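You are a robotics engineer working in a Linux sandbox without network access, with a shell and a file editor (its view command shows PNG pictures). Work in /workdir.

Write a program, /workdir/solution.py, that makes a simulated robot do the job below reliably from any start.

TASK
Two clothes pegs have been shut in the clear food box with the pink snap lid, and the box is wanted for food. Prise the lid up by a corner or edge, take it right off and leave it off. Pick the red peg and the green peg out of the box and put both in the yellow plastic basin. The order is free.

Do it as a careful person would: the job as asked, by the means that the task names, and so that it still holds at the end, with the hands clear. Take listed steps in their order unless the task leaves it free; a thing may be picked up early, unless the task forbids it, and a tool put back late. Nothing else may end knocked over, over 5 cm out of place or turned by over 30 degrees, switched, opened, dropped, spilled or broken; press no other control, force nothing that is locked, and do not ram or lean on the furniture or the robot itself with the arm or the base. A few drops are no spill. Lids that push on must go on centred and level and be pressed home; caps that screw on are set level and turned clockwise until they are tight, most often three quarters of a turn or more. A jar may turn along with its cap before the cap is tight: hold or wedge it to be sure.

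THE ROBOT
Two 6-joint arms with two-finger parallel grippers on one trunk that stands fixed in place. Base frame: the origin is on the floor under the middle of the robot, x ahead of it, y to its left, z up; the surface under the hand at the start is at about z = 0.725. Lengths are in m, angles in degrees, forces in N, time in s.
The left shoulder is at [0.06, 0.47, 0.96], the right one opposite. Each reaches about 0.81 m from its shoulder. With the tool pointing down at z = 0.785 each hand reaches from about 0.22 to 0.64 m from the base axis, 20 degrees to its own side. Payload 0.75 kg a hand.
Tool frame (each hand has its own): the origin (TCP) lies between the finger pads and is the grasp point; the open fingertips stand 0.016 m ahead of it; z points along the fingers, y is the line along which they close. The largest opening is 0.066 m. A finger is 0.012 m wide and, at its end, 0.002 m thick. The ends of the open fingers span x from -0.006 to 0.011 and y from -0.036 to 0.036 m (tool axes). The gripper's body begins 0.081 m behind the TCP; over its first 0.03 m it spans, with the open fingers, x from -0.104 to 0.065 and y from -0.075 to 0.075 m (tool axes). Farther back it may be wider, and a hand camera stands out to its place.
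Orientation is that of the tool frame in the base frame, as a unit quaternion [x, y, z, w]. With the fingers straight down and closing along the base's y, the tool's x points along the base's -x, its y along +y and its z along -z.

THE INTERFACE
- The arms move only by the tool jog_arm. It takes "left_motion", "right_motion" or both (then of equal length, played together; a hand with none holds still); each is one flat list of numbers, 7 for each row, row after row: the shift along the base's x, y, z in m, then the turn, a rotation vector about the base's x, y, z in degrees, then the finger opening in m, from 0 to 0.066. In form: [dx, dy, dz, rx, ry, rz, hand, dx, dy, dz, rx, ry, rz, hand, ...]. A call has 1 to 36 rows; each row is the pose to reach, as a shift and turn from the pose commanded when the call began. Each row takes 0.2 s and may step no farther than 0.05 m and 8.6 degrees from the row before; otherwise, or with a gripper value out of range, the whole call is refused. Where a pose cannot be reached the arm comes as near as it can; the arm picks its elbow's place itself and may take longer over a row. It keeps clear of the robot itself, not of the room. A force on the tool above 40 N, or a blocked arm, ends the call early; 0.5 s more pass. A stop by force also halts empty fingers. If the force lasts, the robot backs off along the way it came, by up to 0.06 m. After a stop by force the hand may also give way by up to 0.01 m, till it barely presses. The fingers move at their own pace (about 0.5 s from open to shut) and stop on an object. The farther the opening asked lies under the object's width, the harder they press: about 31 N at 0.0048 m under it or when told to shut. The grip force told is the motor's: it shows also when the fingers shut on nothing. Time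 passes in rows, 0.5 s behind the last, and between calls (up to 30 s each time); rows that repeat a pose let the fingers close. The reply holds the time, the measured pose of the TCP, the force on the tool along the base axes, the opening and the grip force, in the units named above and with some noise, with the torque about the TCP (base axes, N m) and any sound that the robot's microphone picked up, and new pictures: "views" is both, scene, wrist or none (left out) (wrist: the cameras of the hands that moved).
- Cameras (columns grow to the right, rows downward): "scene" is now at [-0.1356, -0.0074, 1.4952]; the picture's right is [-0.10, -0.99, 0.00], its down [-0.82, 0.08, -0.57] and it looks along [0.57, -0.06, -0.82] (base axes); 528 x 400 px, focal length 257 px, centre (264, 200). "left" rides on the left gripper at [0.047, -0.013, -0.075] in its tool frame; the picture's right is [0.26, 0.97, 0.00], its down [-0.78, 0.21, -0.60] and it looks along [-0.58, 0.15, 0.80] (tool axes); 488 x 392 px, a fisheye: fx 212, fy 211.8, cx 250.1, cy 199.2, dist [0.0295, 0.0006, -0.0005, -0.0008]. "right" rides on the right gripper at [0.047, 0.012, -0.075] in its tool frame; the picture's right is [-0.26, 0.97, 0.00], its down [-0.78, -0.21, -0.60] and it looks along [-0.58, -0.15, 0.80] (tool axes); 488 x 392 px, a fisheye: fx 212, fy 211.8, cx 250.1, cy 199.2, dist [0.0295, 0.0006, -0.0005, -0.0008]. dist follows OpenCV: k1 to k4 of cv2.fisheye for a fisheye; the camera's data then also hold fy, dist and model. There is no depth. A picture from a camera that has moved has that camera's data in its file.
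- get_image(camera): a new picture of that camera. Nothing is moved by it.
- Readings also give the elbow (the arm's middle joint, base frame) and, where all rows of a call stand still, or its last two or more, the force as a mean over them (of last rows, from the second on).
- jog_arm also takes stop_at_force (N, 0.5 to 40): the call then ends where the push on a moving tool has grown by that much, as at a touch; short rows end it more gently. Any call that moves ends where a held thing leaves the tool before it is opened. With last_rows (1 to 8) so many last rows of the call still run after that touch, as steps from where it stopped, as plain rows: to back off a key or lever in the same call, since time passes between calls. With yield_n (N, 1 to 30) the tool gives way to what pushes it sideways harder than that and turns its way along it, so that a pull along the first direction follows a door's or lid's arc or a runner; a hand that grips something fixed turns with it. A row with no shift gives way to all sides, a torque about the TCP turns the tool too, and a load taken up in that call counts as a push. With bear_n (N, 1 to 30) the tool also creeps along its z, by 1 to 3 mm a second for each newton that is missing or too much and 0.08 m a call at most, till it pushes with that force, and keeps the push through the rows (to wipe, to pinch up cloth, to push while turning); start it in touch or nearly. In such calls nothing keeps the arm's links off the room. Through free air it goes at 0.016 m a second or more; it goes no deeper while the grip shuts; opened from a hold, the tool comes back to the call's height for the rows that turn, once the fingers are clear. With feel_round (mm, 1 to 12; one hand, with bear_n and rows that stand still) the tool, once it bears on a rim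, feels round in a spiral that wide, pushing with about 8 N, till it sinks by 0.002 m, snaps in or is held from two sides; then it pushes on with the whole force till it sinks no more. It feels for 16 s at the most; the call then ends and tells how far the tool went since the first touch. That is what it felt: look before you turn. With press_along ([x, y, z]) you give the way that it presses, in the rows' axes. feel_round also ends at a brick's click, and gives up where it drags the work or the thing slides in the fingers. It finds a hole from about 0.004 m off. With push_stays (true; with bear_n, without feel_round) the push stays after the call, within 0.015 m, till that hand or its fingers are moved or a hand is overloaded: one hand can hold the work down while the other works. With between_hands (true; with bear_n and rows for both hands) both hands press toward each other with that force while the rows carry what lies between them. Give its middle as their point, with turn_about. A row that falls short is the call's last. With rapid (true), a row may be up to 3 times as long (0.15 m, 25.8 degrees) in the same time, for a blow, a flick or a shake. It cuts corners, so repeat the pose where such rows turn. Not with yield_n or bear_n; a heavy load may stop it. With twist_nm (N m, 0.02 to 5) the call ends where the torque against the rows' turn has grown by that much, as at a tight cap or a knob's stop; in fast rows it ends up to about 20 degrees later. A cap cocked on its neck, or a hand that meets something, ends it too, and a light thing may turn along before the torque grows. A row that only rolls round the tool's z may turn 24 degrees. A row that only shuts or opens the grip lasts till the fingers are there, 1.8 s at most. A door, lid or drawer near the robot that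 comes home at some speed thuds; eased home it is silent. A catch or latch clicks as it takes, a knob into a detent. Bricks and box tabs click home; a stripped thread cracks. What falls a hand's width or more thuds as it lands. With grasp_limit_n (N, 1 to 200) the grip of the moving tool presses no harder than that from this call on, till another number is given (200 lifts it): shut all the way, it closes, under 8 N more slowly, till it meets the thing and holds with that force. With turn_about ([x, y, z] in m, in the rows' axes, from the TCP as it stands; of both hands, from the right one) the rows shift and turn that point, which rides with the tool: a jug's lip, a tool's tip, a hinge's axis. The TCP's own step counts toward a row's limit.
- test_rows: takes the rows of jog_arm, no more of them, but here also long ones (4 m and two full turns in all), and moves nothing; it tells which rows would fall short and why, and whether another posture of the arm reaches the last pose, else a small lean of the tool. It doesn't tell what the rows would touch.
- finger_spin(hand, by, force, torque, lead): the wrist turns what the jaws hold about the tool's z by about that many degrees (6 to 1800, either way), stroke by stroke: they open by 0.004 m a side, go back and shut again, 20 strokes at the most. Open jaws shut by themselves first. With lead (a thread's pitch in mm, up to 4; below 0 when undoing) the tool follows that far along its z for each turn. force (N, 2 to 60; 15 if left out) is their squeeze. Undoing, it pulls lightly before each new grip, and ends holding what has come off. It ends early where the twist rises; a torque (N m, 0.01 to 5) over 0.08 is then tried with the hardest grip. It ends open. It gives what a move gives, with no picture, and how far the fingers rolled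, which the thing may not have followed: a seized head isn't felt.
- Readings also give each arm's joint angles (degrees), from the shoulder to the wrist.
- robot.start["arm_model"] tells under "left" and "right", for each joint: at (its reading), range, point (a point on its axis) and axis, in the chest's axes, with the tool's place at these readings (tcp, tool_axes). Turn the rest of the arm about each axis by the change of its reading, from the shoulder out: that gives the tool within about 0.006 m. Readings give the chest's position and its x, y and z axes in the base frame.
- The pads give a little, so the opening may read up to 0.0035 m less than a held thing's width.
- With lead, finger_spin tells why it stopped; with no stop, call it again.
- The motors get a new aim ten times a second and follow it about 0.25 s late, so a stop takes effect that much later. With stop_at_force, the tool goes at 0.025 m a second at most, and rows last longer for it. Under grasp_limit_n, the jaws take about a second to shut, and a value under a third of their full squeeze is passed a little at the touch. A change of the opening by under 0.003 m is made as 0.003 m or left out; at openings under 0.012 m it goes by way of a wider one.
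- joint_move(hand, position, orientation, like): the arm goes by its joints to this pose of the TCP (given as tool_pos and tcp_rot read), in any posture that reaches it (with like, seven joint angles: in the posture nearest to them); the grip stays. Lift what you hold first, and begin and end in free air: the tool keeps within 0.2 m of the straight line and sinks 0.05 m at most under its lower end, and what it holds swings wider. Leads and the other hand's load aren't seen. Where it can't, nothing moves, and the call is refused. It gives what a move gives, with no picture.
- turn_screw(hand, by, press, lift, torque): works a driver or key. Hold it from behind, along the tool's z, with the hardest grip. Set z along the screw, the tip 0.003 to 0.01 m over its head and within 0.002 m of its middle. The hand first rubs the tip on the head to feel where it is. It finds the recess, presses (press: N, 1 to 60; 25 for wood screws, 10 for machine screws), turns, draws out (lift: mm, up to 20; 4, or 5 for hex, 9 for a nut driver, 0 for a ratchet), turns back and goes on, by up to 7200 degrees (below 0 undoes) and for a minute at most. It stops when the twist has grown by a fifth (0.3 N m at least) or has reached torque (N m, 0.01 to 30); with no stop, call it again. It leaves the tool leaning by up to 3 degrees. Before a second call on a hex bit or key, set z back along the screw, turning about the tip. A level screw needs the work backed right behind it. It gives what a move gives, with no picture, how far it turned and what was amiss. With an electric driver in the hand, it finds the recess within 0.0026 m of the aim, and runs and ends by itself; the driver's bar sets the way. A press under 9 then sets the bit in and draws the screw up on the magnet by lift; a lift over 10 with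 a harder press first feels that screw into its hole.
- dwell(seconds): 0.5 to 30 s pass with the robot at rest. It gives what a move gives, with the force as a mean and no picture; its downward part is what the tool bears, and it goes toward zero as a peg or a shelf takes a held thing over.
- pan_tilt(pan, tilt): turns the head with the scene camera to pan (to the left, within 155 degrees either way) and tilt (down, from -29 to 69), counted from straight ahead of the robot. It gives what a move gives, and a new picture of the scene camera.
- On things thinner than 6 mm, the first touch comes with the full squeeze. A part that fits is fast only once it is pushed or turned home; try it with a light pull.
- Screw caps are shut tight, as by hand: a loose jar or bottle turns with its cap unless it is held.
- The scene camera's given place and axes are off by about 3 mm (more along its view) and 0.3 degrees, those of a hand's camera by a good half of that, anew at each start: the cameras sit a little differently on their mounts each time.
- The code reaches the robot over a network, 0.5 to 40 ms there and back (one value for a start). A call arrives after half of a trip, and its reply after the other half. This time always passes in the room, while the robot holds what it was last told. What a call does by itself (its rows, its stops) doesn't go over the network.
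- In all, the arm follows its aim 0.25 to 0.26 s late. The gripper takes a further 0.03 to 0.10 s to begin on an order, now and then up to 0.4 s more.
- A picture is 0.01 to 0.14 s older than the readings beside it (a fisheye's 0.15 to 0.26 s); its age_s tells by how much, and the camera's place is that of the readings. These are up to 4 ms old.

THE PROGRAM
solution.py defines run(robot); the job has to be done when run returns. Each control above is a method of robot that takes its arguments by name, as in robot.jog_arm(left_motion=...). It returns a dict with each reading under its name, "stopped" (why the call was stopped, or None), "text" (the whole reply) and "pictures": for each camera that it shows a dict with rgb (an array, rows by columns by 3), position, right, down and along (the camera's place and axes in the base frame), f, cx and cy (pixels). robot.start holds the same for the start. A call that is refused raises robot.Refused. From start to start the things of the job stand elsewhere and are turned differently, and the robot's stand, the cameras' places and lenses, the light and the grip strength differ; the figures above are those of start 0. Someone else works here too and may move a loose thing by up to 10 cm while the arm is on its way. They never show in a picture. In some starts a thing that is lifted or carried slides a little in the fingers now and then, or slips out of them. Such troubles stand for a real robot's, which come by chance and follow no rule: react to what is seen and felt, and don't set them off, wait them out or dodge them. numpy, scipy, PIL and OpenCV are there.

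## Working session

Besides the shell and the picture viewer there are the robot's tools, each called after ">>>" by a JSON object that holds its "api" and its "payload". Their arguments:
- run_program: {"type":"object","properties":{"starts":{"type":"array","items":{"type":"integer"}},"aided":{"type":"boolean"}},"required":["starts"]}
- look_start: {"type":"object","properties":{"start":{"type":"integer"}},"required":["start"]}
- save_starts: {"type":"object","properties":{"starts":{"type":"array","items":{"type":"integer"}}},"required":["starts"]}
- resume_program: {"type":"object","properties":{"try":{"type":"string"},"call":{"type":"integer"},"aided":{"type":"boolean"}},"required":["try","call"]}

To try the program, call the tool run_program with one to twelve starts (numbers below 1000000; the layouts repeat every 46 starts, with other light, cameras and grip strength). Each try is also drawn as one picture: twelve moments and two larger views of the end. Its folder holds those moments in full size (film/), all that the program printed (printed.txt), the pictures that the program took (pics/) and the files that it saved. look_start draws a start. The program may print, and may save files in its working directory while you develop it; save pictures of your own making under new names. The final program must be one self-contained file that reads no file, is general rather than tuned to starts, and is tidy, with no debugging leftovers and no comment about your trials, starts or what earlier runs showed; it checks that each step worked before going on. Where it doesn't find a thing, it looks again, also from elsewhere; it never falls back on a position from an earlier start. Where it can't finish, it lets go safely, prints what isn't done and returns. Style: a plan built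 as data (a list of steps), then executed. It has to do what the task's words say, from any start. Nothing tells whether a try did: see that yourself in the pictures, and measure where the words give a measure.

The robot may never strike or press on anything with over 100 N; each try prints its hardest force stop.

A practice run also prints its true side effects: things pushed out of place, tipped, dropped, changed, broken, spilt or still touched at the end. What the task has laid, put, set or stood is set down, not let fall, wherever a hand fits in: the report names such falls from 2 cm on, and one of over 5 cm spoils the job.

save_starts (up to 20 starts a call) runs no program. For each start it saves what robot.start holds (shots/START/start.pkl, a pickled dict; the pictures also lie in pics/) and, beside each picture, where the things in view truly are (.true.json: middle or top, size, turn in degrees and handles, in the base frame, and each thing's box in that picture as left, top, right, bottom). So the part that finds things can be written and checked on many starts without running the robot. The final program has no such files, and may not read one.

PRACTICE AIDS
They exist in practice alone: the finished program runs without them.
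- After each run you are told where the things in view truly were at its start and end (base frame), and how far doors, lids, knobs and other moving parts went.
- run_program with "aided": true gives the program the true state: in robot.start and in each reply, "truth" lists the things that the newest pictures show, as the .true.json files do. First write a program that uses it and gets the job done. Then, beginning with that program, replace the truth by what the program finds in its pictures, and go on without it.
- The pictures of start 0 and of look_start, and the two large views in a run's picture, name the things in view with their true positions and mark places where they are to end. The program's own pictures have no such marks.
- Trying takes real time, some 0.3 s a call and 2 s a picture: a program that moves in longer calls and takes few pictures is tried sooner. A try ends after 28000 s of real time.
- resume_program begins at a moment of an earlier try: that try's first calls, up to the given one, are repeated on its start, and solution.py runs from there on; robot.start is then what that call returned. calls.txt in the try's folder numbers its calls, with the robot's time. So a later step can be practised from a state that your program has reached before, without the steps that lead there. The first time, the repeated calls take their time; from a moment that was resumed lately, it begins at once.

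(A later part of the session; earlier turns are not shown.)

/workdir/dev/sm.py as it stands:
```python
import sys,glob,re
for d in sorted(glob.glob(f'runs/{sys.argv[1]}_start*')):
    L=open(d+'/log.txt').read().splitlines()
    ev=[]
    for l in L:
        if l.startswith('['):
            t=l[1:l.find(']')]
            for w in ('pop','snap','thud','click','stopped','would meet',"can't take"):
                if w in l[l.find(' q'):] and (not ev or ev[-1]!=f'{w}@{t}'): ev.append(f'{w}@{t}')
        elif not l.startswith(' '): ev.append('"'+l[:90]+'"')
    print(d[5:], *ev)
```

>>> {"api": "run_program", "payload": {"starts": [238,266,258,232,148,149,151,152], "aided": true}}

```text
start 238: the program ran to its end; ended at 250 s after 200 calls; force stops 1, the hardest at 45 N; side effects: none; picture: runs/075_start238/film.png
truly, at the start (base frame, m): food box middle [0.4, 0.294, 0.789], turned 90.0 degrees; plastic basin middle [0.409, 0.039, 0.751], turned -100.0 degrees; lid middle [0.4, 0.294, 0.816], turned 90.0 degrees; round chopping board middle [0.42, 0.294, 0.742], turned 90.0 degrees; clothes peg middle [0.601, 0.488, 0.73], turned 90.0 degrees; clothes peg jaw middle [0.601, 0.499, 0.73], turned to -0.0 degrees (shut 0.0, open 26.0)
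truly, at the end (base frame, m): food box middle [0.397, 0.298, 0.789], turned 87.0 degrees; clothes peg middle [0.404, 0.022, 0.734], turned 90.0 degrees; plastic basin middle [0.412, 0.038, 0.751], turned -99.0 degrees; clothes peg middle [0.413, 0.051, 0.734], turned 90.0 degrees; lid middle [0.375, 0.562, 0.73], turned 94.0 degrees; tea cup middle [0.501, -0.569, 0.781], turned 90.0 degrees; tea cup middle [0.508, -0.645, 0.781], turned 90.0 degrees; tea cup middle [0.572, -0.648, 0.781], turned 90.0 degrees; teapot lid middle [0.668, -0.616, 0.888], turned -120.0 degrees; round chopping board middle [0.42, 0.294, 0.742], turned 90.0 degrees; clothes peg middle [0.601, 0.488, 0.73], turned 90.0 degrees; tea tray middle [0.615, -0.5, 0.742], turned 87.0 degrees; teapot middle [0.669, -0.613, 0.818], turned -120.0 degrees; stone pestle middle [0.584, -0.799, 0.8], turned 90.0 degrees
truly, parts that move: clothes peg jaw turns from 0 (shut) to 26 (open) degrees: -0 at the start, -0 to -0 on the way, -0 at the end; clothes peg jaw turns from 0 (shut) to 26 (open) degrees: -0 at the start, -0 to -0 on the way, -0 at the end; clothes peg jaw turns from 0 (shut) to 26 (open) degrees: -0 at the start, -0 to -0 on the way, -0 at the end; clothes peg jaw turns from 0 (shut) to 26 (open) degrees: -0 at the start, -0 to -0 on the way, -0 at the end; clothes peg jaw turns from 0 (shut) to 26 (open) degrees: -0 at the start, -0 to -0 on the way, -0 at the end; clothes peg jaw turns from 0 (shut) to 26 (open) degrees: -0 at the start, -0 to -0 on the way, -0 at the end; clothes peg jaw turns from 0 (shut) to 26 (open) degrees: -0 at the start, -0 to -0 on the way, -0 at the end; clothes peg jaw turns from 0 (shut) to 26 (open) degrees: -0 at the start, -0 to -0 on the way, -0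 at the end
prise the lid up: stopped in row 1 (left hand): the force on the tool passed its limit at 45 N (the readings are from after the stop); the commanded pose is now the measured one
Done: the lid is off and both pegs are in the basin.

start 266: the program ran to its end; ended at 327 s after 254 calls; force stops 0; side effects: none; picture: runs/075_start266/film.png
truly, at the start (base frame, m): food box middle [0.4, 0.336, 0.789], turned 90.0 degrees; plastic basin middle [0.483, -0.014, 0.751], turned -139.0 degrees; lid middle [0.4, 0.336, 0.816], turned 90.0 degrees; round chopping board middle [0.42, 0.336, 0.742], turned 90.0 degrees; clothes peg middle [0.601, 0.53, 0.73], turned 90.0 degrees; clothes peg jaw middle [0.601, 0.541, 0.73], turned to -0.0 degrees (shut 0.0, open 26.0)
truly, at the end (base frame, m): food box middle [0.361, 0.328, 0.789], turned 94.0 degrees; clothes peg middle [0.466, -0.018, 0.734], turned 94.0 degrees; plastic basin middle [0.472, 0.0, 0.751], turned -138.0 degrees; clothes peg middle [0.466, 0.009, 0.734], turned 93.0 degrees; lid middle [0.362, 0.599, 0.73], turned 90.0 degrees; tea cup middle [0.501, -0.519, 0.781], turned 90.0 degrees; tea cup middle [0.508, -0.595, 0.781], turned 90.0 degrees; tea cup middle [0.572, -0.598, 0.781], turned 90.0 degrees; garlic clove middle [0.485, -0.72, 0.732], turned 111.0 degrees; garlic clove middle [0.484, -0.754, 0.732], turned 136.0 degrees; round chopping board middle [0.42, 0.336, 0.742], turned 90.0 degrees; garlic clove middle [0.526, -0.722, 0.732], turned 161.0 degrees; teapot lid middle [0.668, -0.566, 0.888], turned -120.0 degrees; stone pestle middle [0.584, -0.749, 0.8], turned 90.0 degrees; garlic clove middle [0.525, -0.756, 0.732], turned -174.0 degrees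; clothes peg jaw middle [0.601, 0.541, 0.73], turned to -0.0 degrees (shut 0.0, open 26.0)
truly, parts that move: clothes peg jaw turns from 0 (shut) to 26 (open) degrees: -0 at the start, -0 to -0 on the way, -0 at the end; clothes peg jaw turns from 0 (shut) to 26 (open) degrees: -0 at the start, -0 to -0 on the way, -0 at the end; clothes peg jaw turns from 0 (shut) to 26 (open) degrees: -0 at the start, -0 to -0 on the way, -0 at the end; clothes peg jaw turns from 0 (shut) to 26 (open) degrees: -0 at the start, -0 to -0 on the way, -0 at the end; clothes peg jaw turns from 0 (shut) to 26 (open) degrees: -0 at the start, -0 to -0 on the way, -0 at the end; clothes peg jaw turns from 0 (shut) to 26 (open) degrees: -0 at the start, -0 to -0 on the way, -0 at the end; clothes peg jaw turns from 0 (shut) to 26 (open) degrees: -0 at the start, -0 to -0 on the way, -0 at the end; clothes peg jaw turns from 0 (shut) to 26 (open) degrees: -0 at the start, -0 to -0 on the way, -0 at the end
Done: the lid is off and both pegs are in the basin.

start 258: the program ran to its end; ended at 217 s after 173 calls; force stops 0; side effects: none; picture: runs/075_start258/film.png
truly, at the start (base frame, m): food box middle [0.45, 0.236, 0.789], turned 90.0 degrees; plastic basin middle [0.455, -0.056, 0.751], turned -170.0 degrees; lid middle [0.45, 0.236, 0.816], turned 90.0 degrees; round chopping board middle [0.47, 0.236, 0.742], turned 90.0 degrees; clothes peg middle [0.651, 0.43, 0.73], turned 90.0 degrees; clothes peg jaw middle [0.651, 0.441, 0.73], turned to -0.0 degrees (shut 0.0, open 26.0)
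truly, at the end (base frame, m): food box middle [0.467, 0.218, 0.789], turned 88.0 degrees; clothes peg middle [0.439, -0.062, 0.734], turned 80.0 degrees; plastic basin middle [0.449, -0.044, 0.751], turned -167.0 degrees; clothes peg middle [0.443, -0.036, 0.734], turned 83.0 degrees; lid middle [0.462, 0.505, 0.73], turned 96.0 degrees; tea cup middle [0.552, -0.569, 0.781], turned 90.0 degrees; tea cup middle [0.558, -0.645, 0.781], turned 90.0 degrees; tea cup middle [0.623, -0.648, 0.781], turned 90.0 degrees; garlic clove middle [0.536, -0.77, 0.732], turned 111.0 degrees; garlic clove middle [0.534, -0.804, 0.732], turned 136.0 degrees; teapot lid middle [0.718, -0.616, 0.888], turned -120.0 degrees; garlic clove middle [0.577, -0.772, 0.732], turned 161.0 degrees; tea tray middle [0.665, -0.5, 0.742], turned 87.0 degrees; garlic clove middle [0.575, -0.805, 0.732], turned -174.0 degrees; stone pestle middle [0.634, -0.799, 0.8], turned 90.0 degrees; teapot middle [0.72, -0.613, 0.818], turned -120.0 degrees
truly, parts that move: clothes peg jaw turns from 0 (shut) to 26 (open) degrees: -0 at the start, -0 to -0 on the way, -0 at the end; clothes peg jaw turns from 0 (shut) to 26 (open) degrees: -0 at the start, -0 to -0 on the way, -0 at the end; clothes peg jaw turns from 0 (shut) to 26 (open) degrees: -0 at the start, -0 to -0 on the way, -0 at the end; clothes peg jaw turns from 0 (shut) to 26 (open) degrees: -0 at the start, -0 to -0 on the way, -0 at the end; clothes peg jaw turns from 0 (shut) to 26 (open) degrees: -0 at the start, -0 to -0 on the way, -0 at the end; clothes peg jaw turns from 0 (shut) to 26 (open) degrees: -0 at the start, -0 to -0 on the way, -0 at the end; clothes peg jaw turns from 0 (shut) to 26 (open) degrees: -0 at the start, -0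 to -0 on the way, -0 at the end; clothes peg jaw turns from 0 (shut) to 26 (open) degrees: -0 at the start, -0 to -0 on the way, -0 at the end
Done: the lid is off and both pegs are in the basin.

start 232: the program ran to its end; ended at 293 s after 241 calls; force stops 0; side effects: none; picture: runs/075_start232/film.png
truly, at the start (base frame, m): food box middle [0.4, 0.109, 0.789], turned 90.0 degrees; plastic basin middle [0.384, -0.127, 0.751], turned -9.0 degrees; lid middle [0.4, 0.109, 0.816], turned 90.0 degrees; round chopping board middle [0.42, 0.109, 0.742], turned 90.0 degrees; clothes peg middle [0.601, 0.303, 0.73], turned 90.0 degrees; clothes peg jaw middle [0.601, 0.314, 0.73], turned to -0.0 degrees (shut 0.0, open 26.0)
truly, at the end (base frame, m): food box middle [0.415, 0.107, 0.789], turned 86.0 degrees; clothes peg middle [0.378, -0.144, 0.734], turned 89.0 degrees; plastic basin middle [0.385, -0.126, 0.751], turned -9.0 degrees; clothes peg middle [0.382, -0.114, 0.734], turned 87.0 degrees; tea cup middle [0.501, -0.519, 0.781], turned 90.0 degrees; tea cup middle [0.508, -0.595, 0.781], turned 90.0 degrees; tea cup middle [0.572, -0.598, 0.781], turned 90.0 degrees; lid middle [0.404, 0.363, 0.73], turned 94.0 degrees; garlic clove middle [0.485, -0.72, 0.732], turned 111.0 degrees; teapot lid middle [0.668, -0.566, 0.888], turned -120.0 degrees; garlic clove middle [0.526, -0.722, 0.732], turned 161.0 degrees; stone pestle middle [0.584, -0.749, 0.8], turned 90.0 degrees; teapot middle [0.669, -0.563, 0.818], turned -120.0 degrees; tea tray middle [0.615, -0.45, 0.742], turned 87.0 degrees
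truly, parts that move: clothes peg jaw turns from 0 (shut) to 26 (open) degrees: -0 at the start, -0 to -0 on the way, -0 at the end; clothes peg jaw turns from 0 (shut) to 26 (open) degrees: -0 at the start, -0 to -0 on the way, -0 at the end; clothes peg jaw turns from 0 (shut) to 26 (open) degrees: -0 at the start, -0 to -0 on the way, -0 at the end; clothes peg jaw turns from 0 (shut) to 26 (open) degrees: -0 at the start, -0 to -0 on the way, -0 at the end; clothes peg jaw turns from 0 (shut) to 26 (open) degrees: -0 at the start, -0 to -0 on the way, -0 at the end; clothes peg jaw turns from 0 (shut) to 26 (open) degrees: -0 at the start, -0 to -0 on the way, -0 at the end; clothes peg jaw turns from 0 (shut) to 26 (open) degrees: -0 at the start, -0 to -0 on the way, -0 at the end; clothes peg jaw turns from 0 (shut) to 26 (open) degrees: -0 at the start, -0 to -0 on the way, -0 at the end
Done: the lid is off and both pegs are in the basin.

start 148: the program ran to its end; ended at 300 s after 240 calls; force stops 0; side effects: none; picture: runs/075_start148/film.png
truly, at the start (base frame, m): food box middle [0.526, 0.1, 0.789], turned 90.0 degrees; plastic basin middle [0.456, -0.176, 0.751], turned -143.0 degrees; lid middle [0.526, 0.1, 0.816], turned 90.0 degrees; round chopping board middle [0.546, 0.1, 0.742], turned 90.0 degrees; clothes peg middle [0.727, 0.294, 0.73], turned 90.0 degrees; clothes peg jaw middle [0.727, 0.305, 0.73], turned to -0.0 degrees (shut 0.0, open 26.0)
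truly, at the end (base frame, m): food box middle [0.535, 0.104, 0.789], turned 90.0 degrees; clothes peg middle [0.454, -0.198, 0.734], turned 94.0 degrees; plastic basin middle [0.457, -0.179, 0.751], turned -143.0 degrees; clothes peg middle [0.454, -0.17, 0.734], turned 75.0 degrees; tea cup middle [0.551, -0.569, 0.781], turned 90.0 degrees; tea cup middle [0.558, -0.645, 0.781], turned 90.0 degrees; lid middle [0.439, 0.336, 0.73], turned 94.0 degrees; tea cup middle [0.622, -0.648, 0.781], turned 90.0 degrees; garlic clove middle [0.535, -0.77, 0.732], turned 111.0 degrees; teapot lid middle [0.718, -0.616, 0.888], turned -120.0 degrees; garlic clove middle [0.576, -0.772, 0.732], turned 161.0 degrees; tea tray middle [0.665, -0.5, 0.742], turned 87.0 degrees; garlic clove middle [0.575, -0.806, 0.732], turned -174.0 degrees; stone pestle middle [0.634, -0.799, 0.8], turned 90.0 degrees; teapot middle [0.719, -0.613, 0.818], turned -120.0 degrees
truly, parts that move: clothes peg jaw turns from 0 (shut) to 26 (open) degrees: -0 at the start, -0 to -0 on the way, -0 at the end; clothes peg jaw turns from 0 (shut) to 26 (open) degrees: -0 at the start, -0 to -0 on the way, -0 at the end; clothes peg jaw turns from 0 (shut) to 26 (open) degrees: -0 at the start, -0 to -0 on the way, -0 at the end; clothes peg jaw turns from 0 (shut) to 26 (open) degrees: -0 at the start, -0 to -0 on the way, -0 at the end; clothes peg jaw turns from 0 (shut) to 26 (open) degrees: -0 at the start, -0 to -0 on the way, -0 at the end; clothes peg jaw turns from 0 (shut) to 26 (open) degrees: -0 at the start, -0 to -0 on the way, -0 at the end; clothes peg jaw turns from 0 (shut) to 26 (open) degrees: -0 at the start, -0 to -0 on the way, -0 at the end; clothes peg jaw turns from 0 (shut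) to 26 (open) degrees: -0 at the start, -0 to -0 on the way, -0 at the end
Done: the lid is off and both pegs are in the basin.

start 149: the program ran to its end; ended at 296 s after 243 calls; force stops 0; side effects: none; picture: runs/075_start149/film.png
truly, at the start (base frame, m): food box middle [0.4, 0.236, 0.789], turned 90.0 degrees; plastic basin middle [0.463, -0.121, 0.751], turned 15.0 degrees; lid middle [0.4, 0.236, 0.816], turned 90.0 degrees; round chopping board middle [0.42, 0.236, 0.742], turned 90.0 degrees; clothes peg middle [0.601, 0.43, 0.73], turned 90.0 degrees; clothes peg jaw middle [0.601, 0.441, 0.73], turned to -0.0 degrees (shut 0.0, open 26.0)
truly, at the end (base frame, m): food box middle [0.414, 0.234, 0.789], turned 93.0 degrees; clothes peg middle [0.457, -0.137, 0.734], turned 89.0 degrees; plastic basin middle [0.464, -0.119, 0.751], turned 15.0 degrees; clothes peg middle [0.459, -0.112, 0.734], turned 91.0 degrees; tea cup middle [0.502, -0.519, 0.781], turned 90.0 degrees; tea cup middle [0.508, -0.595, 0.781], turned 90.0 degrees; lid middle [0.403, 0.502, 0.73], turned 96.0 degrees; tea cup middle [0.573, -0.598, 0.781], turned 90.0 degrees; garlic clove middle [0.486, -0.72, 0.732], turned 111.0 degrees; teapot lid middle [0.668, -0.566, 0.888], turned -120.0 degrees; garlic clove middle [0.527, -0.722, 0.732], turned 161.0 degrees; stone pestle middle [0.584, -0.749, 0.8], turned 90.0 degrees; garlic clove middle [0.525, -0.755, 0.732], turned -174.0 degrees; teapot middle [0.67, -0.563, 0.818], turned -120.0 degrees; tea tray middle [0.615, -0.45, 0.742], turned 87.0 degrees; clothes peg jaw middle [0.601, 0.441, 0.73], turned to -0.0 degrees (shut 0.0, open 26.0)
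truly, parts that move: clothes peg jaw turns from 0 (shut) to 26 (open) degrees: -0 at the start, -0 to -0 on the way, -0 at the end; clothes peg jaw turns from 0 (shut) to 26 (open) degrees: -0 at the start, -0 to -0 on the way, -0 at the end; clothes peg jaw turns from 0 (shut) to 26 (open) degrees: -0 at the start, -0 to -0 on the way, -0 at the end; clothes peg jaw turns from 0 (shut) to 26 (open) degrees: -0 at the start, -0 to -0 on the way, -0 at the end; clothes peg jaw turns from 0 (shut) to 26 (open) degrees: -0 at the start, -0 to -0 on the way, -0 at the end; clothes peg jaw turns from 0 (shut) to 26 (open) degrees: -0 at the start, -0 to -0 on the way, -0 at the end; clothes peg jaw turns from 0 (shut) to 26 (open) degrees: -0 at the start, -0 to -0 on the way, -0 at the end; clothes peg jaw turns from 0 (shut) to 26 (open) degrees: -0 at the start, -0 to -0 on the way, -0 at the end
Done: the lid is off and both pegs are in the basin.

start 151: the program ran to its end; ended at 334 s after 281 calls; force stops 0; side effects: none; picture: runs/075_start151/film.png
truly, at the start (base frame, m): food box middle [0.416, 0.05, 0.789], turned 90.0 degrees; plastic basin middle [0.529, -0.24, 0.751], turned -21.0 degrees; lid middle [0.416, 0.05, 0.816], turned 90.0 degrees; round chopping board middle [0.436, 0.05, 0.742], turned 90.0 degrees; clothes peg middle [0.617, 0.244, 0.73], turned 90.0 degrees; clothes peg jaw middle [0.617, 0.255, 0.73], turned to -0.0 degrees (shut 0.0, open 26.0)
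truly, at the end (base frame, m): food box middle [0.417, 0.05, 0.789], turned 88.0 degrees; clothes peg middle [0.528, -0.263, 0.734], turned 99.0 degrees; plastic basin middle [0.529, -0.241, 0.751], turned -20.0 degrees; clothes peg middle [0.524, -0.236, 0.734], turned 75.0 degrees; tea cup middle [0.451, -0.619, 0.781], turned 90.0 degrees; tea cup middle [0.458, -0.695, 0.781], turned 90.0 degrees; tea cup middle [0.522, -0.698, 0.781], turned 90.0 degrees; teapot lid middle [0.618, -0.666, 0.888], turned -120.0 degrees; tea tray middle [0.565, -0.55, 0.742], turned 87.0 degrees; teapot middle [0.619, -0.663, 0.818], turned -120.0 degrees; lid middle [0.378, 0.294, 0.73], turned 92.0 degrees; garlic clove middle [0.434, -0.854, 0.732], turned 136.0 degrees; stone pestle middle [0.534, -0.849, 0.8], turned 90.0 degrees
truly, parts that move: clothes peg jaw turns from 0 (shut) to 26 (open) degrees: -0 at the start, -0 to -0 on the way, -0 at the end; clothes peg jaw turns from 0 (shut) to 26 (open) degrees: -0 at the start, -0 to -0 on the way, -0 at the end; clothes peg jaw turns from 0 (shut) to 26 (open) degrees: -0 at the start, -0 to -0 on the way, -0 at the end; clothes peg jaw turns from 0 (shut) to 26 (open) degrees: -0 at the start, -0 to -0 on the way, -0 at the end; clothes peg jaw turns from 0 (shut) to 26 (open) degrees: -0 at the start, -0 to -0 on the way, -0 at the end; clothes peg jaw turns from 0 (shut) to 26 (open) degrees: -0 at the start, -0 to -0 on the way, -0 at the end; clothes peg jaw turns from 0 (shut) to 26 (open) degrees: -0 at the start, -0 to -0 on the way, -0 at the end; clothes peg jaw turns from 0 (shut) to 26 (open) degrees: -0 at the start, -0 to -0 on the way, -0 at the end
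put the green peg in the basin: the fingers did not get the green peg
put the green peg in the basin: the fingers did not get the green peg
put the red peg in the basin: the fingers did not get the red peg
Done: the lid is off and both pegs are in the basin.

start 152: the program ran to its end; ended at 293 s after 238 calls; force stops 0; side effects: none; picture: runs/075_start152/film.png
truly, at the start (base frame, m): food box middle [0.513, 0.1, 0.789], turned 90.0 degrees; plastic basin middle [0.572, -0.186, 0.751], turned -117.0 degrees; lid middle [0.513, 0.1, 0.816], turned 90.0 degrees; round chopping board middle [0.533, 0.1, 0.742], turned 90.0 degrees; clothes peg middle [0.714, 0.294, 0.73], turned 90.0 degrees; clothes peg jaw middle [0.714, 0.305, 0.73], turned to -0.0 degrees (shut 0.0, open 26.0)
truly, at the end (base frame, m): food box middle [0.522, 0.095, 0.789], turned 93.0 degrees; clothes peg middle [0.562, -0.21, 0.734], turned 95.0 degrees; plastic basin middle [0.567, -0.189, 0.751], turned -116.0 degrees; tea cup middle [0.551, -0.569, 0.781], turned 90.0 degrees; tea cup middle [0.558, -0.645, 0.781], turned 90.0 degrees; lid middle [0.405, 0.328, 0.73], turned 95.0 degrees; tea cup middle [0.622, -0.648, 0.781], turned 90.0 degrees; teapot lid middle [0.718, -0.616, 0.888], turned -120.0 degrees; garlic clove middle [0.576, -0.772, 0.732], turned 161.0 degrees; tea tray middle [0.665, -0.5, 0.742], turned 87.0 degrees; stone pestle middle [0.634, -0.799, 0.8], turned 90.0 degrees; teapot middle [0.719, -0.613, 0.818], turned -120.0 degrees
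truly, parts that move: clothes peg jaw turns from 0 (shut) to 26 (open) degrees: -0 at the start, -0 to -0 on the way, -0 at the end; clothes peg jaw turns from 0 (shut) to 26 (open) degrees: -0 at the start, -0 to -0 on the way, -0 at the end; clothes peg jaw turns from 0 (shut) to 26 (open) degrees: -0 at the start, -0 to -0 on the way, -0 at the end; clothes peg jaw turns from 0 (shut) to 26 (open) degrees: -0 at the start, -0 to -0 on the way, -0 at the end; clothes peg jaw turns from 0 (shut) to 26 (open) degrees: -0 at the start, -0 to -0 on the way, -0 at the end; clothes peg jaw turns from 0 (shut) to 26 (open) degrees: -0 at the start, -0 to -0 on the way, -0 at the end; clothes peg jaw turns from 0 (shut) to 26 (open) degrees: -0 at the start, -0 to -0 on the way, -0 at the end; clothes peg jaw turns from 0 (shut) to 26 (open) degrees: -0 at the start, -0 to -0 on the way, -0 at the end
Done: the lid is off and both pegs are in the basin.
```

View /workdir/runs/075_start152/film.png

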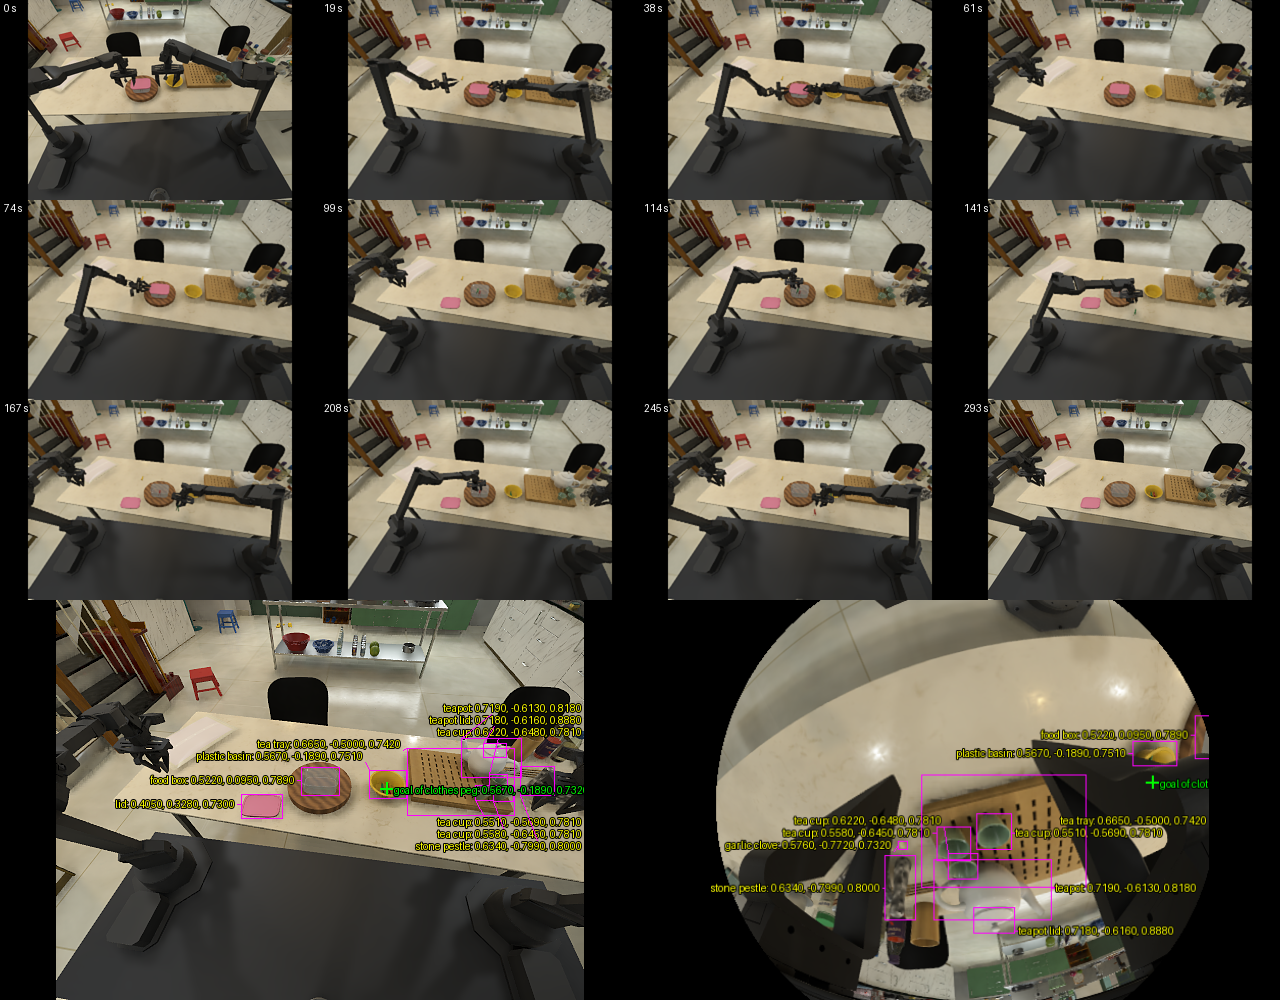

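```bash
cd /workdir && cp dev/main.py dev/main_v8.py; python dev/sm.py 075; grep -n -B22 -A1 "did not get" runs/075_start151/log.txt | cut -c1-200 | head -90
```

```text
075_start148 pop@41.3 "Done: the lid is off and both pegs are in the basin."
075_start149 pop@42.7 "Done: the lid is off and both pegs are in the basin."
075_start151 pop@43.1 "put the green peg in the basin: the fingers did not get the green peg" "put the green peg in the basin: the fingers did not get the green peg" "put the red peg in the basin: the fingers did not get the red peg" "Done: the lid is off and both pegs are in the basin."
075_start152 pop@41.0 "Done: the lid is off and both pegs are in the basin."
075_start232 pop@43.8 "Done: the lid is off and both pegs are in the basin."
075_start238 pop@84.6 stopped@84.6 "prise the lid up: stopped in row 1 (left hand): the force on the tool passed its limit at " "Done: the lid is off and both pegs are in the basin."
075_start258 pop@59.4 "Done: the lid is off and both pegs are in the basin."
075_start266 pop@79.6 would meet@130.0 would meet@130.9 would meet@131.9 would meet@133.2 would meet@134.2 would meet@148.9 would meet@149.9 would meet@150.8 would meet@152.2 would meet@153.1 would meet@167.9 would meet@168.8 would meet@169.8 would meet@171.3 would meet@172.3 "Done: the lid is off and both pegs are in the basin."
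97-[105.8] pick_peg<move_peg r [35, 30, -63] -> [426, 38, 817] F [0, 1, 4] 0.026 q   
98-[106.7] pick_peg<move_peg r [2, 3, 3] -> [427, 40, 817] F [-11, -15, 2] 0.026 q   
99-[107.6] pick_peg<move_peg r [2, 4, 23] -> [426, 40, 817] F [1, 3, -7] 0.026 q   
100-[108.6] look<pick_peg r [0, 0, 0] -> [427, 41, 817] F [-2, 0, -7] 0.026 q   
101-  PIC #11 right box [415, 38, 789] 91 0 | peg [407, 40, 769] 92 0 | basin [529, -240, 751] -21 0 | peg [429, 61, 769] 89 0 | lid [378, 294, 730] 92 0 | peg [617, 244, 730] 90 0
102-   FIND #11 green peg ([429, 74, 764], [1.1, -1.8, -0.4], 'moved', [-7, -2, 7]) 0.8
103-   FIND #11 red peg ([402, 49, 769], [2.5, -0.9, 3.3], 'moved', [-7, -1, 2]) 0.1
104-[111.1] pick_peg<move_peg r [10, 20, -59] -> [439, 60, 780] F [-13, -19, 3] 0.026 q   
105-[112.1] pick_peg<move_peg r [2, 3, 1] -> [442, 64, 781] F [-14, -20, 3] 0.026 q   
106-[113.0] look<pick_peg r [0, 0, 0] -> [442, 64, 781] F [-13, -21, 3] 0.026 q   
107-  PIC #12 right box [415, 38, 789] 91 0 | peg [407, 40, 769] 92 0 | basin [529, -240, 751] -21 0 | peg [429, 61, 769] 89 0 | lid [378, 294, 730] 92 0 | peg [617, 244, 730] 90 0
108-   FIND #12 green peg ([427, 72, 764], [5.6, -0.6, 0.8], 'moved', [-3, -1, -1]) 0.6
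109-   FIND #12 red peg ([402, 48, 768], [1.7, -1.2, 2.9], 'moved', [0, -1, 0]) 0.2
110-[115.0] pick_peg<move_peg r [-1, 1, 18] -> [439, 62, 778] F [16, 20, -7] 0.026 q   
111-[115.9] pick_peg<move_peg r [-1, 0, 3] -> [438, 62, 778] F [16, 23, -7] 0.026 q   
112-[116.8] pick_peg<move_peg r [0, 0, 2] -> [438, 62, 780] F [17, 21, -7] 0.026 q   
113-[118.2] sink<pick_peg r [5, 6, -33] -> [444, 72, 773] F [-16, -22, 4] 0.026 q   
114-[119.1] slide<sink r [0, 0, -4] -> [445, 72, 773] F [-13, -19, 8] 0.026 q   
115-[120.0] slide<sink r [0, 0, -4] -> [445, 73, 773] F [-13, -19, 11] 0.026 q   
116-[121.0] slide<sink r [3, 4, 32] -> [444, 73, 774] F [-6, -6, -6] 0.026 q   
117-[122.5] grip<pick_peg r [0, 0, 0] -> [445, 74, 778] F [-4, -7, -3] 0.0 q   
118-[124.1] grip<pick_peg r [0, 0, 0] -> [445, 74, 779] F [2, 5, -2] 0.026 q   
119:put the green peg in the basin: the fingers did not get the green peg
120-[125.6] regroup<<module> r [-14, -20, 47] -> [433, 56, 820] F [14, 21, -5] 0.026 q   
--
133-[137.5] pick_peg<move_peg l [19, -11, -40] -> [423, 82, 837] F [-13, 13, 2] 0.0256 q   
134-[138.4] pick_peg<move_peg l [4, -4, 19] -> [427, 80, 837] F [1, 0, -4] 0.0256 q   
135-[139.3] pick_peg<move_peg l [-2, -1, 1] -> [426, 79, 838] F [8, -9, -6] 0.0256 q   
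136-[140.3] look<pick_peg l [0, 0, 0] -> [426, 79, 838] F [8, -8, -5] 0.0256 q   
137-  PIC #15 left box [417, 43, 789] 92 0 | peg [407, 43, 769] 92 0 | basin [529, -240, 751] -21 0 | peg [430, 68, 769] 93 0 | lid [378, 294, 730] 92 0 | peg [617, 244, 730] 90 0
138-   FIND #15 green peg ([428, 68, 767], [-1.0, -0.1, 3.2], 'moved', [-1, 1, 2]) 0.1
139-   FIND #15 red peg ([404, 42, 767], [-3.8, -0.0, 2.2], 'moved', [-1, 1, 1]) 0.1
140-[142.0] pick_peg<move_peg l [3, -3, -70] -> [430, 74, 790] F [-5, 5, 5] 0.0256 q   
141-[143.1] pick_peg<move_peg l [2, -1, -3] -> [432, 73, 786] F [-13, 14, 3] 0.0256 q   
142-[144.0] look<pick_peg l [0, 0, 0] -> [432, 73, 785] F [-13, 13, 2] 0.0256 q   
143-  PIC #16 left box [416, 46, 789] 90 0 | peg [406, 46, 769] 91 0 | basin [529, -240, 751] -21 0 | peg [431, 71, 769] 91 0 | lid [378, 294, 730] 92 0 | peg [617, 244, 730] 90 0
144-   FIND #16 green peg ([429, 72, 766], [-0.7, -0.5, 1.3], 'moved', [0, 4, -1]) 0.1
145-   FIND #16 red peg ([402, 47, 768], [-5.4, 0.6, -0.1], 'moved', [-2, 4, 0]) 0.1
146-[145.2] pick_peg<move_peg l [3, 3, 16] -> [432, 76, 784] F [14, -16, -5] 0.0256 q   
147-[146.2] pick_peg<move_peg l [0, 0, 2] -> [431, 78, 784] F [13, -16, -6] 0.0256 q   
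148-[147.1] pick_peg<move_peg l [1, -1, 2] -> [431, 78, 784] F [6, -7, -8] 0.0256 q   
149-[148.4] sink<pick_peg l [2, -3, -31] -> [436, 73, 776] F [-13, 10, 6] 0.0256 q   
150-[149.3] slide<sink l [0, 0, -4] -> [437, 71, 775] F [-9, 10, 9] 0.0256 q   
151-[150.3] slide<sink l [0, 0, -4] -> [438, 70, 775] F [-12, 12, 11] 0.0256 q   
152-[151.2] slide<sink l [5, -5, 28] -> [438, 70, 776] F [-3, 3, -6] 0.0256 q   
153-[152.7] grip<pick_peg l [0, 0, 0] -> [439, 70, 779] F [-5, 6, -5] 0.0 q   
154-[154.3] grip<pick_peg l [0, 0, 0] -> [439, 70, 779] F [2, -2, -4] 0.026 q   
155:put the green peg in the basin: the fingers did not get the green peg
156-[156.0] regroup<<module> l [-9, 10, 49] -> [433, 77, 824] F [12, -11, -6] 0.026 q   
--
257-   FIND #27 green peg None 0.0
258-[251.6] pick_peg<move_peg r [10, 12, -38] -> [399, 14, 837] F [-10, -13, 3] 0.0244 q   
259-[252.5] pick_peg<move_peg r [2, 2, 3] -> [403, 16, 839] F [-6, -7, 2] 0.0244 q   
260-[253.5] look<pick_peg r [0, 0, 0] -> [403, 17, 839] F [-3, -3, 2] 0.0244 q   
261-  PIC #28 right box [420, 51, 789] 90 0 | peg [412, 30, 769] 101 0 | basin [530, -240, 751] -21 0 | peg [525, -235, 734] 75 0 | lid [378, 294, 730] 92 0
262-   FIND #28 red peg ([409, 38, 771], [1.1, -0.3, 12.2], 'moved', [-2, 0, 1]) 0.1
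263-   FIND #28 green peg None 0.0
264-[255.2] pick_peg<move_peg r [7, 16, -52] -> [410, 30, 789] F [-12, -17, 4] 0.0244 q   
265-[256.1] pick_peg<move_peg r [0, 2, 1] -> [411, 33, 789] F [-14, -19, 2] 0.0244 q   
266-[257.0] look<pick_peg r [0, 0, 0] -> [411, 34, 789] F [-12, -18, 4] 0.0244 q   
267-  PIC #29 right box [420, 51, 789] 90 0 | peg [412, 30, 769] 101 0 | basin [530, -240, 751] -21 0 | peg [525, -235, 734] 75 0 | lid [378, 294, 730] 92 0
268-   FIND #29 red peg ([407, 38, 771], [1.0, -0.9, 12.0], 'moved', [-2, 0, 0]) 0.1
269-   FIND #29 green peg None 0.0
270-[258.1] pick_peg<move_peg r [-1, 1, 18] -> [410, 34, 789] F [12, 17, -6] 0.0244 q   
271-[259.0] pick_peg<move_peg r [-1, -2, 0] -> [408, 31, 787] F [9, 12, -7] 0.0244 q   
272-[259.9] pick_peg<move_peg r [2, 2, 5] -> [408, 31, 787] F [-2, -3, -8] 0.0244 q   
273-[261.3] sink<pick_peg r [2, 3, -34] -> [413, 38, 779] F [-13, -20, 3] 0.0244 q   
274-[262.2] slide<sink r [0, 0, -4] -> [413, 39, 778] F [-12, -17, 5] 0.0244 q   
275-[263.1] slide<sink r [0, 0, -4] -> [414, 40, 777] F [-7, -10, 7] 0.0244 q   
276-[264.1] slide<sink r [3, 4, 28] -> [414, 40, 777] F [4, 6, -7] 0.0244 q   
277-[265.6] grip<pick_peg r [0, 0, 0] -> [414, 41, 777] F [13, 21, -5] 0.0 q   
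278-[267.2] grip<pick_peg r [0, 0, 0] -> [414, 41, 778] F [4, 6, -6] 0.026 q   
279:put the red peg in the basin: the fingers did not get the red peg
280-[268.7] regroup<<module> r [-11, -17, 45] -> [405, 28, 824] F [13, 19, -6] 0.026 q   
```

```bash
cd /workdir && cat dev/show.py | head -30; python dev/show.py /tmp/a.png 1.3 3 runs/075_start151/p11.pkl runs/075_start151/p12.pkl runs/075_start151/p15.pkl runs/075_start151/p16.pkl runs/075_start151/p19.pkl runs/075_start151/p29.pkl; sed -n 156,185p runs/075_start151/log.txt | cut -c1-180; grep -n "sink\|grip<pick" runs/075_start148/log.txt | cut -c1-120 | head -40
```

```text
import sys,numpy as np
from PIL import Image,ImageDraw
# usage: show.py out scale cols file[:l,t,r,b] ...
out,S,cols=sys.argv[1],float(sys.argv[2]),int(sys.argv[3]); ims=[]
import pickle
for a in sys.argv[4:]:
    f,*c=a.split(':')
    im=Image.fromarray(pickle.load(open(f,'rb'))['pic']['rgb']) if f.endswith('.pkl') else Image.open(f).convert('RGB')
    if c: im=im.crop([int(v) for v in c[0].split(',')])
    im=im.resize((int(im.width*S),int(im.height*S)),Image.BICUBIC)
    ImageDraw.Draw(im).text((3,3),'/'.join(f.split('/')[-3:]),fill=(0,255,0))
    ims.append(im)
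w=max(i.width for i in ims);h=max(i.height for i in ims)
M=Image.new('RGB',(w*cols,h*((len(ims)+cols-1)//cols)))
for k,i in enumerate(ims): M.paste(i,(k%cols*w,k//cols*h))
M.save(out)
[156.0] regroup<<module> l [-9, 10, 49] -> [433, 77, 824] F [12, -11, -6] 0.026 q   
[157.6] travel<park l [2, -2, 110] -> [437, 73, 930] F [0, 0, -8] 0.026 q   
[159.6] swing<travel l JM -> [319, 569, 967] F [13, 4, 0] 0.026 q [-21, -12, 118, 0, 75, -20]  
[160.5] travel<park l [-3, 0, 11] -> [316, 571, 976] F [11, 4, 0] 0.026 q   
  PIC #17 scene box [418, 53, 789] 90 0 | peg [411, 32, 769] 101 0 | basin [529, -240, 751] -21 0 | peg [427, 61, 769] 74 0 | lid [378, 294, 730] 92 0
   FIND #17 basin ([529, -238, 778], [-4.6, 0.1, 147.1], 'moved', [29, -238, 2]) 0.1
   FIND #17 lid ([370, 288, 746], [-2.0, 3.0, 1.5], 'moved', [-130, 288, -30]) 0.1
[163.8] swing<travel l JM -> [409, 95, 923] F [-12, 11, -2] 0.026 q [47, 25, 78, 0, 66, 48]  
[164.9] travel<go_over l [0, -2, -44] -> [412, 90, 884] F [2, -3, 6] 0.026 q   
[165.9] look<pick_peg l [0, 0, 0] -> [412, 90, 883] F [3, -1, 6] 0.026 q   
  PIC #18 left box [418, 53, 789] 90 0 | peg [411, 32, 769] 101 0 | basin [529, -240, 751] -21 0 | peg [427, 61, 769] 74 0 | lid [378, 294, 730] 92 0 | peg [617, 244, 730] 90 0
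   FIND #18 green peg ([427, 60, 769], [-0.6, 0.2, -15.7], 'moved', [-2, -13, 2]) 0.1
   FIND #18 red peg ([408, 30, 766], [-1.3, -0.0, 10.5], 'moved', [-19, -30, -2]) 0.1
[167.7] pick_peg<move_peg l [15, -25, -39] -> [423, 70, 841] F [-12, 13, 1] 0.026 q   
[168.6] pick_peg<move_peg l [2, -1, 2] -> [425, 69, 841] F [-9, 9, 2] 0.026 q   
[169.6] look<pick_peg l [0, 0, 0] -> [425, 68, 841] F [-8, 10, 2] 0.026 q   
  PIC #19 left box [418, 53, 789] 90 0 | peg [411, 32, 769] 101 0 | basin [529, -240, 751] -21 0 | peg [427, 61, 769] 74 0 | lid [378, 294, 730] 92 0 | peg [617, 244, 730] 90 0
   FIND #19 green peg ([427, 61, 767], [-0.5, 0.2, -15.8], 'moved', [1, 1, -2]) 0.1
   FIND #19 red peg ([407, 32, 768], [-3.0, -0.4, 10.5], 'moved', [-1, 2, 1]) 0.1
[171.3] pick_peg<move_peg l [10, -4, -56] -> [434, 64, 787] F [-12, 13, 4] 0.026 q   
[172.2] look<pick_peg l [0, 0, 0] -> [434, 63, 786] F [-11, 11, 4] 0.026 q   
  PIC #20 left box [418, 53, 789] 90 0 | peg [411, 32, 769] 101 0 | basin [529, -240, 751] -21 0 | peg [427, 61, 769] 74 0 | lid [378, 294, 730] 92 0 | peg [617, 244, 730] 90 0
   FIND #20 green peg ([426, 62, 767], [-0.3, -0.2, -15.8], 'moved', [-1, 1, 1]) 0.1
   FIND #20 red peg ([406, 32, 767], [-3.5, -0.5, 10.5], 'moved', [-1, 1, 0]) 0.1
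[173.5] pick_peg<move_peg l [-2, -2, 16] -> [434, 63, 787] F [12, -12, -5] 0.026 q   
[174.8] sink<pick_peg l [0, -2, -31] -> [433, 61, 770] F [-12, 13, 6] 0.026 q   
[175.8] slide<sink l [0, 0, -4] -> [434, 60, 768] F [-12, 13, 6] 0.026 q   
[176.7] slide<sink l [0, 0, -4] -> [435, 58, 768] F [-7, 8, 8] 0.026 q   
[177.6] slide<sink l [4, -4, 25] -> [435, 59, 769] F [-4, 5, -6] 0.026 q   
[179.2] grip<pick_peg l [0, 0, 0] -> [435, 59, 769] F [-2, 0, -1] 0.014 q   
109:[118.0] sink<pick_peg l [4, -3, -32] -> [569, 123, 766] F [-17, 11, 7] 0.0266 q   
110:[118.9] slide<sink l [0, 0, -4] -> [571, 122, 766] F [-11, 8, 10] 0.0264 q   
111:[119.9] slide<sink l [0, 0, -4] -> [572, 121, 766] F [-11, 6, 13] 0.0264 q   
112:[120.8] slide<sink l [5, -3, 30] -> [572, 121, 766] F [15, -10, -6] 0.0262 q   
113:[122.4] grip<pick_peg l [0, 0, 0] -> [572, 121, 768] F [14, -10, -1] 0.0109 q   
118:[132.0] sink<set_down l [4, -6, -19] -> [378, -19, 737] F [-11, 18, 4] 0.0109 q   
119:[132.9] slide<sink l [0, 0, -5] -> [378, -20, 733] F [-11, 16, 4] 0.0109 q   
120:[133.9] slide<sink l [0, 0, -5] -> [378, -20, 731] F [-11, 16, 7] 0.0109 q   
121:[134.8] slide<sink l [0, 0, -4] -> [379, -22, 731] F [-10, 15, 10] 0.0109 q   
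122:[135.8] slide<sink l [4, -6, 26] -> [379, -22, 731] F [-4, 2, -6] 0.0107 q   
149:[160.8] sink<pick_peg r [0, 0, -32] -> [361, -12, 742] F [-8, -14, 5] 0.0259 q   
150:[161.8] slide<sink r [0, 0, -4] -> [361, -12, 738] F [-8, -14, 5] 0.0259 q   
151:[162.8] slide<sink r [0, 0, -5] -> [361, -12, 734] F [-7, -13, 6] 0.0259 q   
152:[163.7] slide<sink r [0, 0, -4] -> [361, -12, 729] F [-8, -13, 6] 0.0259 q   
153:[164.7] slide<sink r [0, 0, -5] -> [362, -11, 729] F [-5, -9, 12] 0.0266 q   
154:[165.6] slide<sink r [0, 0, -4] -> [362, -11, 728] F [-15, -22, 17] 0.027 q   
155:[166.6] slide<sink r [4, 6, 26] -> [362, -11, 729] F [-2, -3, -5] 0.0259 q   
156:[168.2] grip<pick_peg r [0, 0, 0] -> [363, -9, 731] F [4, 7, 0] 0.0125 q   
170:[182.4] sink<set_down r [6, 4, -20] -> [462, -157, 753] F [-12, -8, 7] 0.0125 q   
171:[183.4] slide<sink r [0, 0, -4] -> [462, -157, 749] F [-11, -7, 6] 0.0125 q   
172:[184.3] slide<sink r [0, 0, -4] -> [462, -157, 746] F [-10, -6, 5] 0.0125 q   
173:[185.3] slide<sink r [0, 0, -4] -> [462, -157, 741] F [-8, -6, 6] 0.0125 q   
174:[186.2] slide<sink r [0, 0, -4] -> [462, -157, 737] F [-10, -7, 5] 0.0125 q   
175:[187.2] slide<sink r [0, 0, -5] -> [462, -156, 733] F [-9, -6, 6] 0.0125 q   
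176:[188.1] slide<sink r [0, 0, -4] -> [463, -156, 732] F [-12, -8, 9] 0.0125 q   
177:[189.1] slide<sink r [0, 0, -4] -> [464, -155, 732] F [-13, -10, 14] 0.0125 q   
178:[190.0] slide<sink r [6, 4, 25] -> [465, -155, 732] F [2, 0, -7] 0.0125 q   
207:[213.8] sink<pick_peg l [2, -1, -33] -> [538, 111, 766] F [-17, 13, 4] 0.0269 q   
208:[214.8] slide<sink l [0, 0, -4] -> [538, 110, 766] F [-15, 11, 8] 0.0269 q   
209:[215.7] slide<sink l [0, 0, -4] -> [539, 110, 766] F [-16, 12, 11] 0.0267 q   
210:[216.7] slide<sink l [5, -3, 29] -> [540, 109, 766] F [8, -6, -7] 0.0267 q   
211:[218.3] grip<pick_peg l [0, 0, 0] -> [540, 109, 769] F [10, -8, 0] 0.013 q   
216:[227.6] sink<set_down l [4, -6, -20] -> [366, -20, 738] F [-11, 16, 5] 0.013 q   
217:[228.6] slide<sink l [0, 0, -5] -> [367, -20, 734] F [-12, 17, 5] 0.013 q   
218:[229.5] slide<sink l [0, 0, -5] -> [367, -21, 730] F [-5, 8, 6] 0.013 q   
219:[230.5] slide<sink l [0, 0, -4] -> [368, -21, 730] F [-11, 16, 10] 0.0128 q   
220:[231.5] slide<sink l [0, 0, -4] -> [368, -22, 727] F [-10, 13, 9] 0.0126 q   
221:[232.4] slide<sink l [0, 0, -4] -> [368, -23, 726] F [-11, 17, 14] 0.0126 q   
222:[233.4] slide<sink l [0, 0, -4] -> [369, -24, 726] F [-12, 18, 17] 0.0126 q   
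223:[234.3] slide<sink l [4, -6, 29] -> [370, -26, 727] F [8, -16, -6] 0.0126 q   
```

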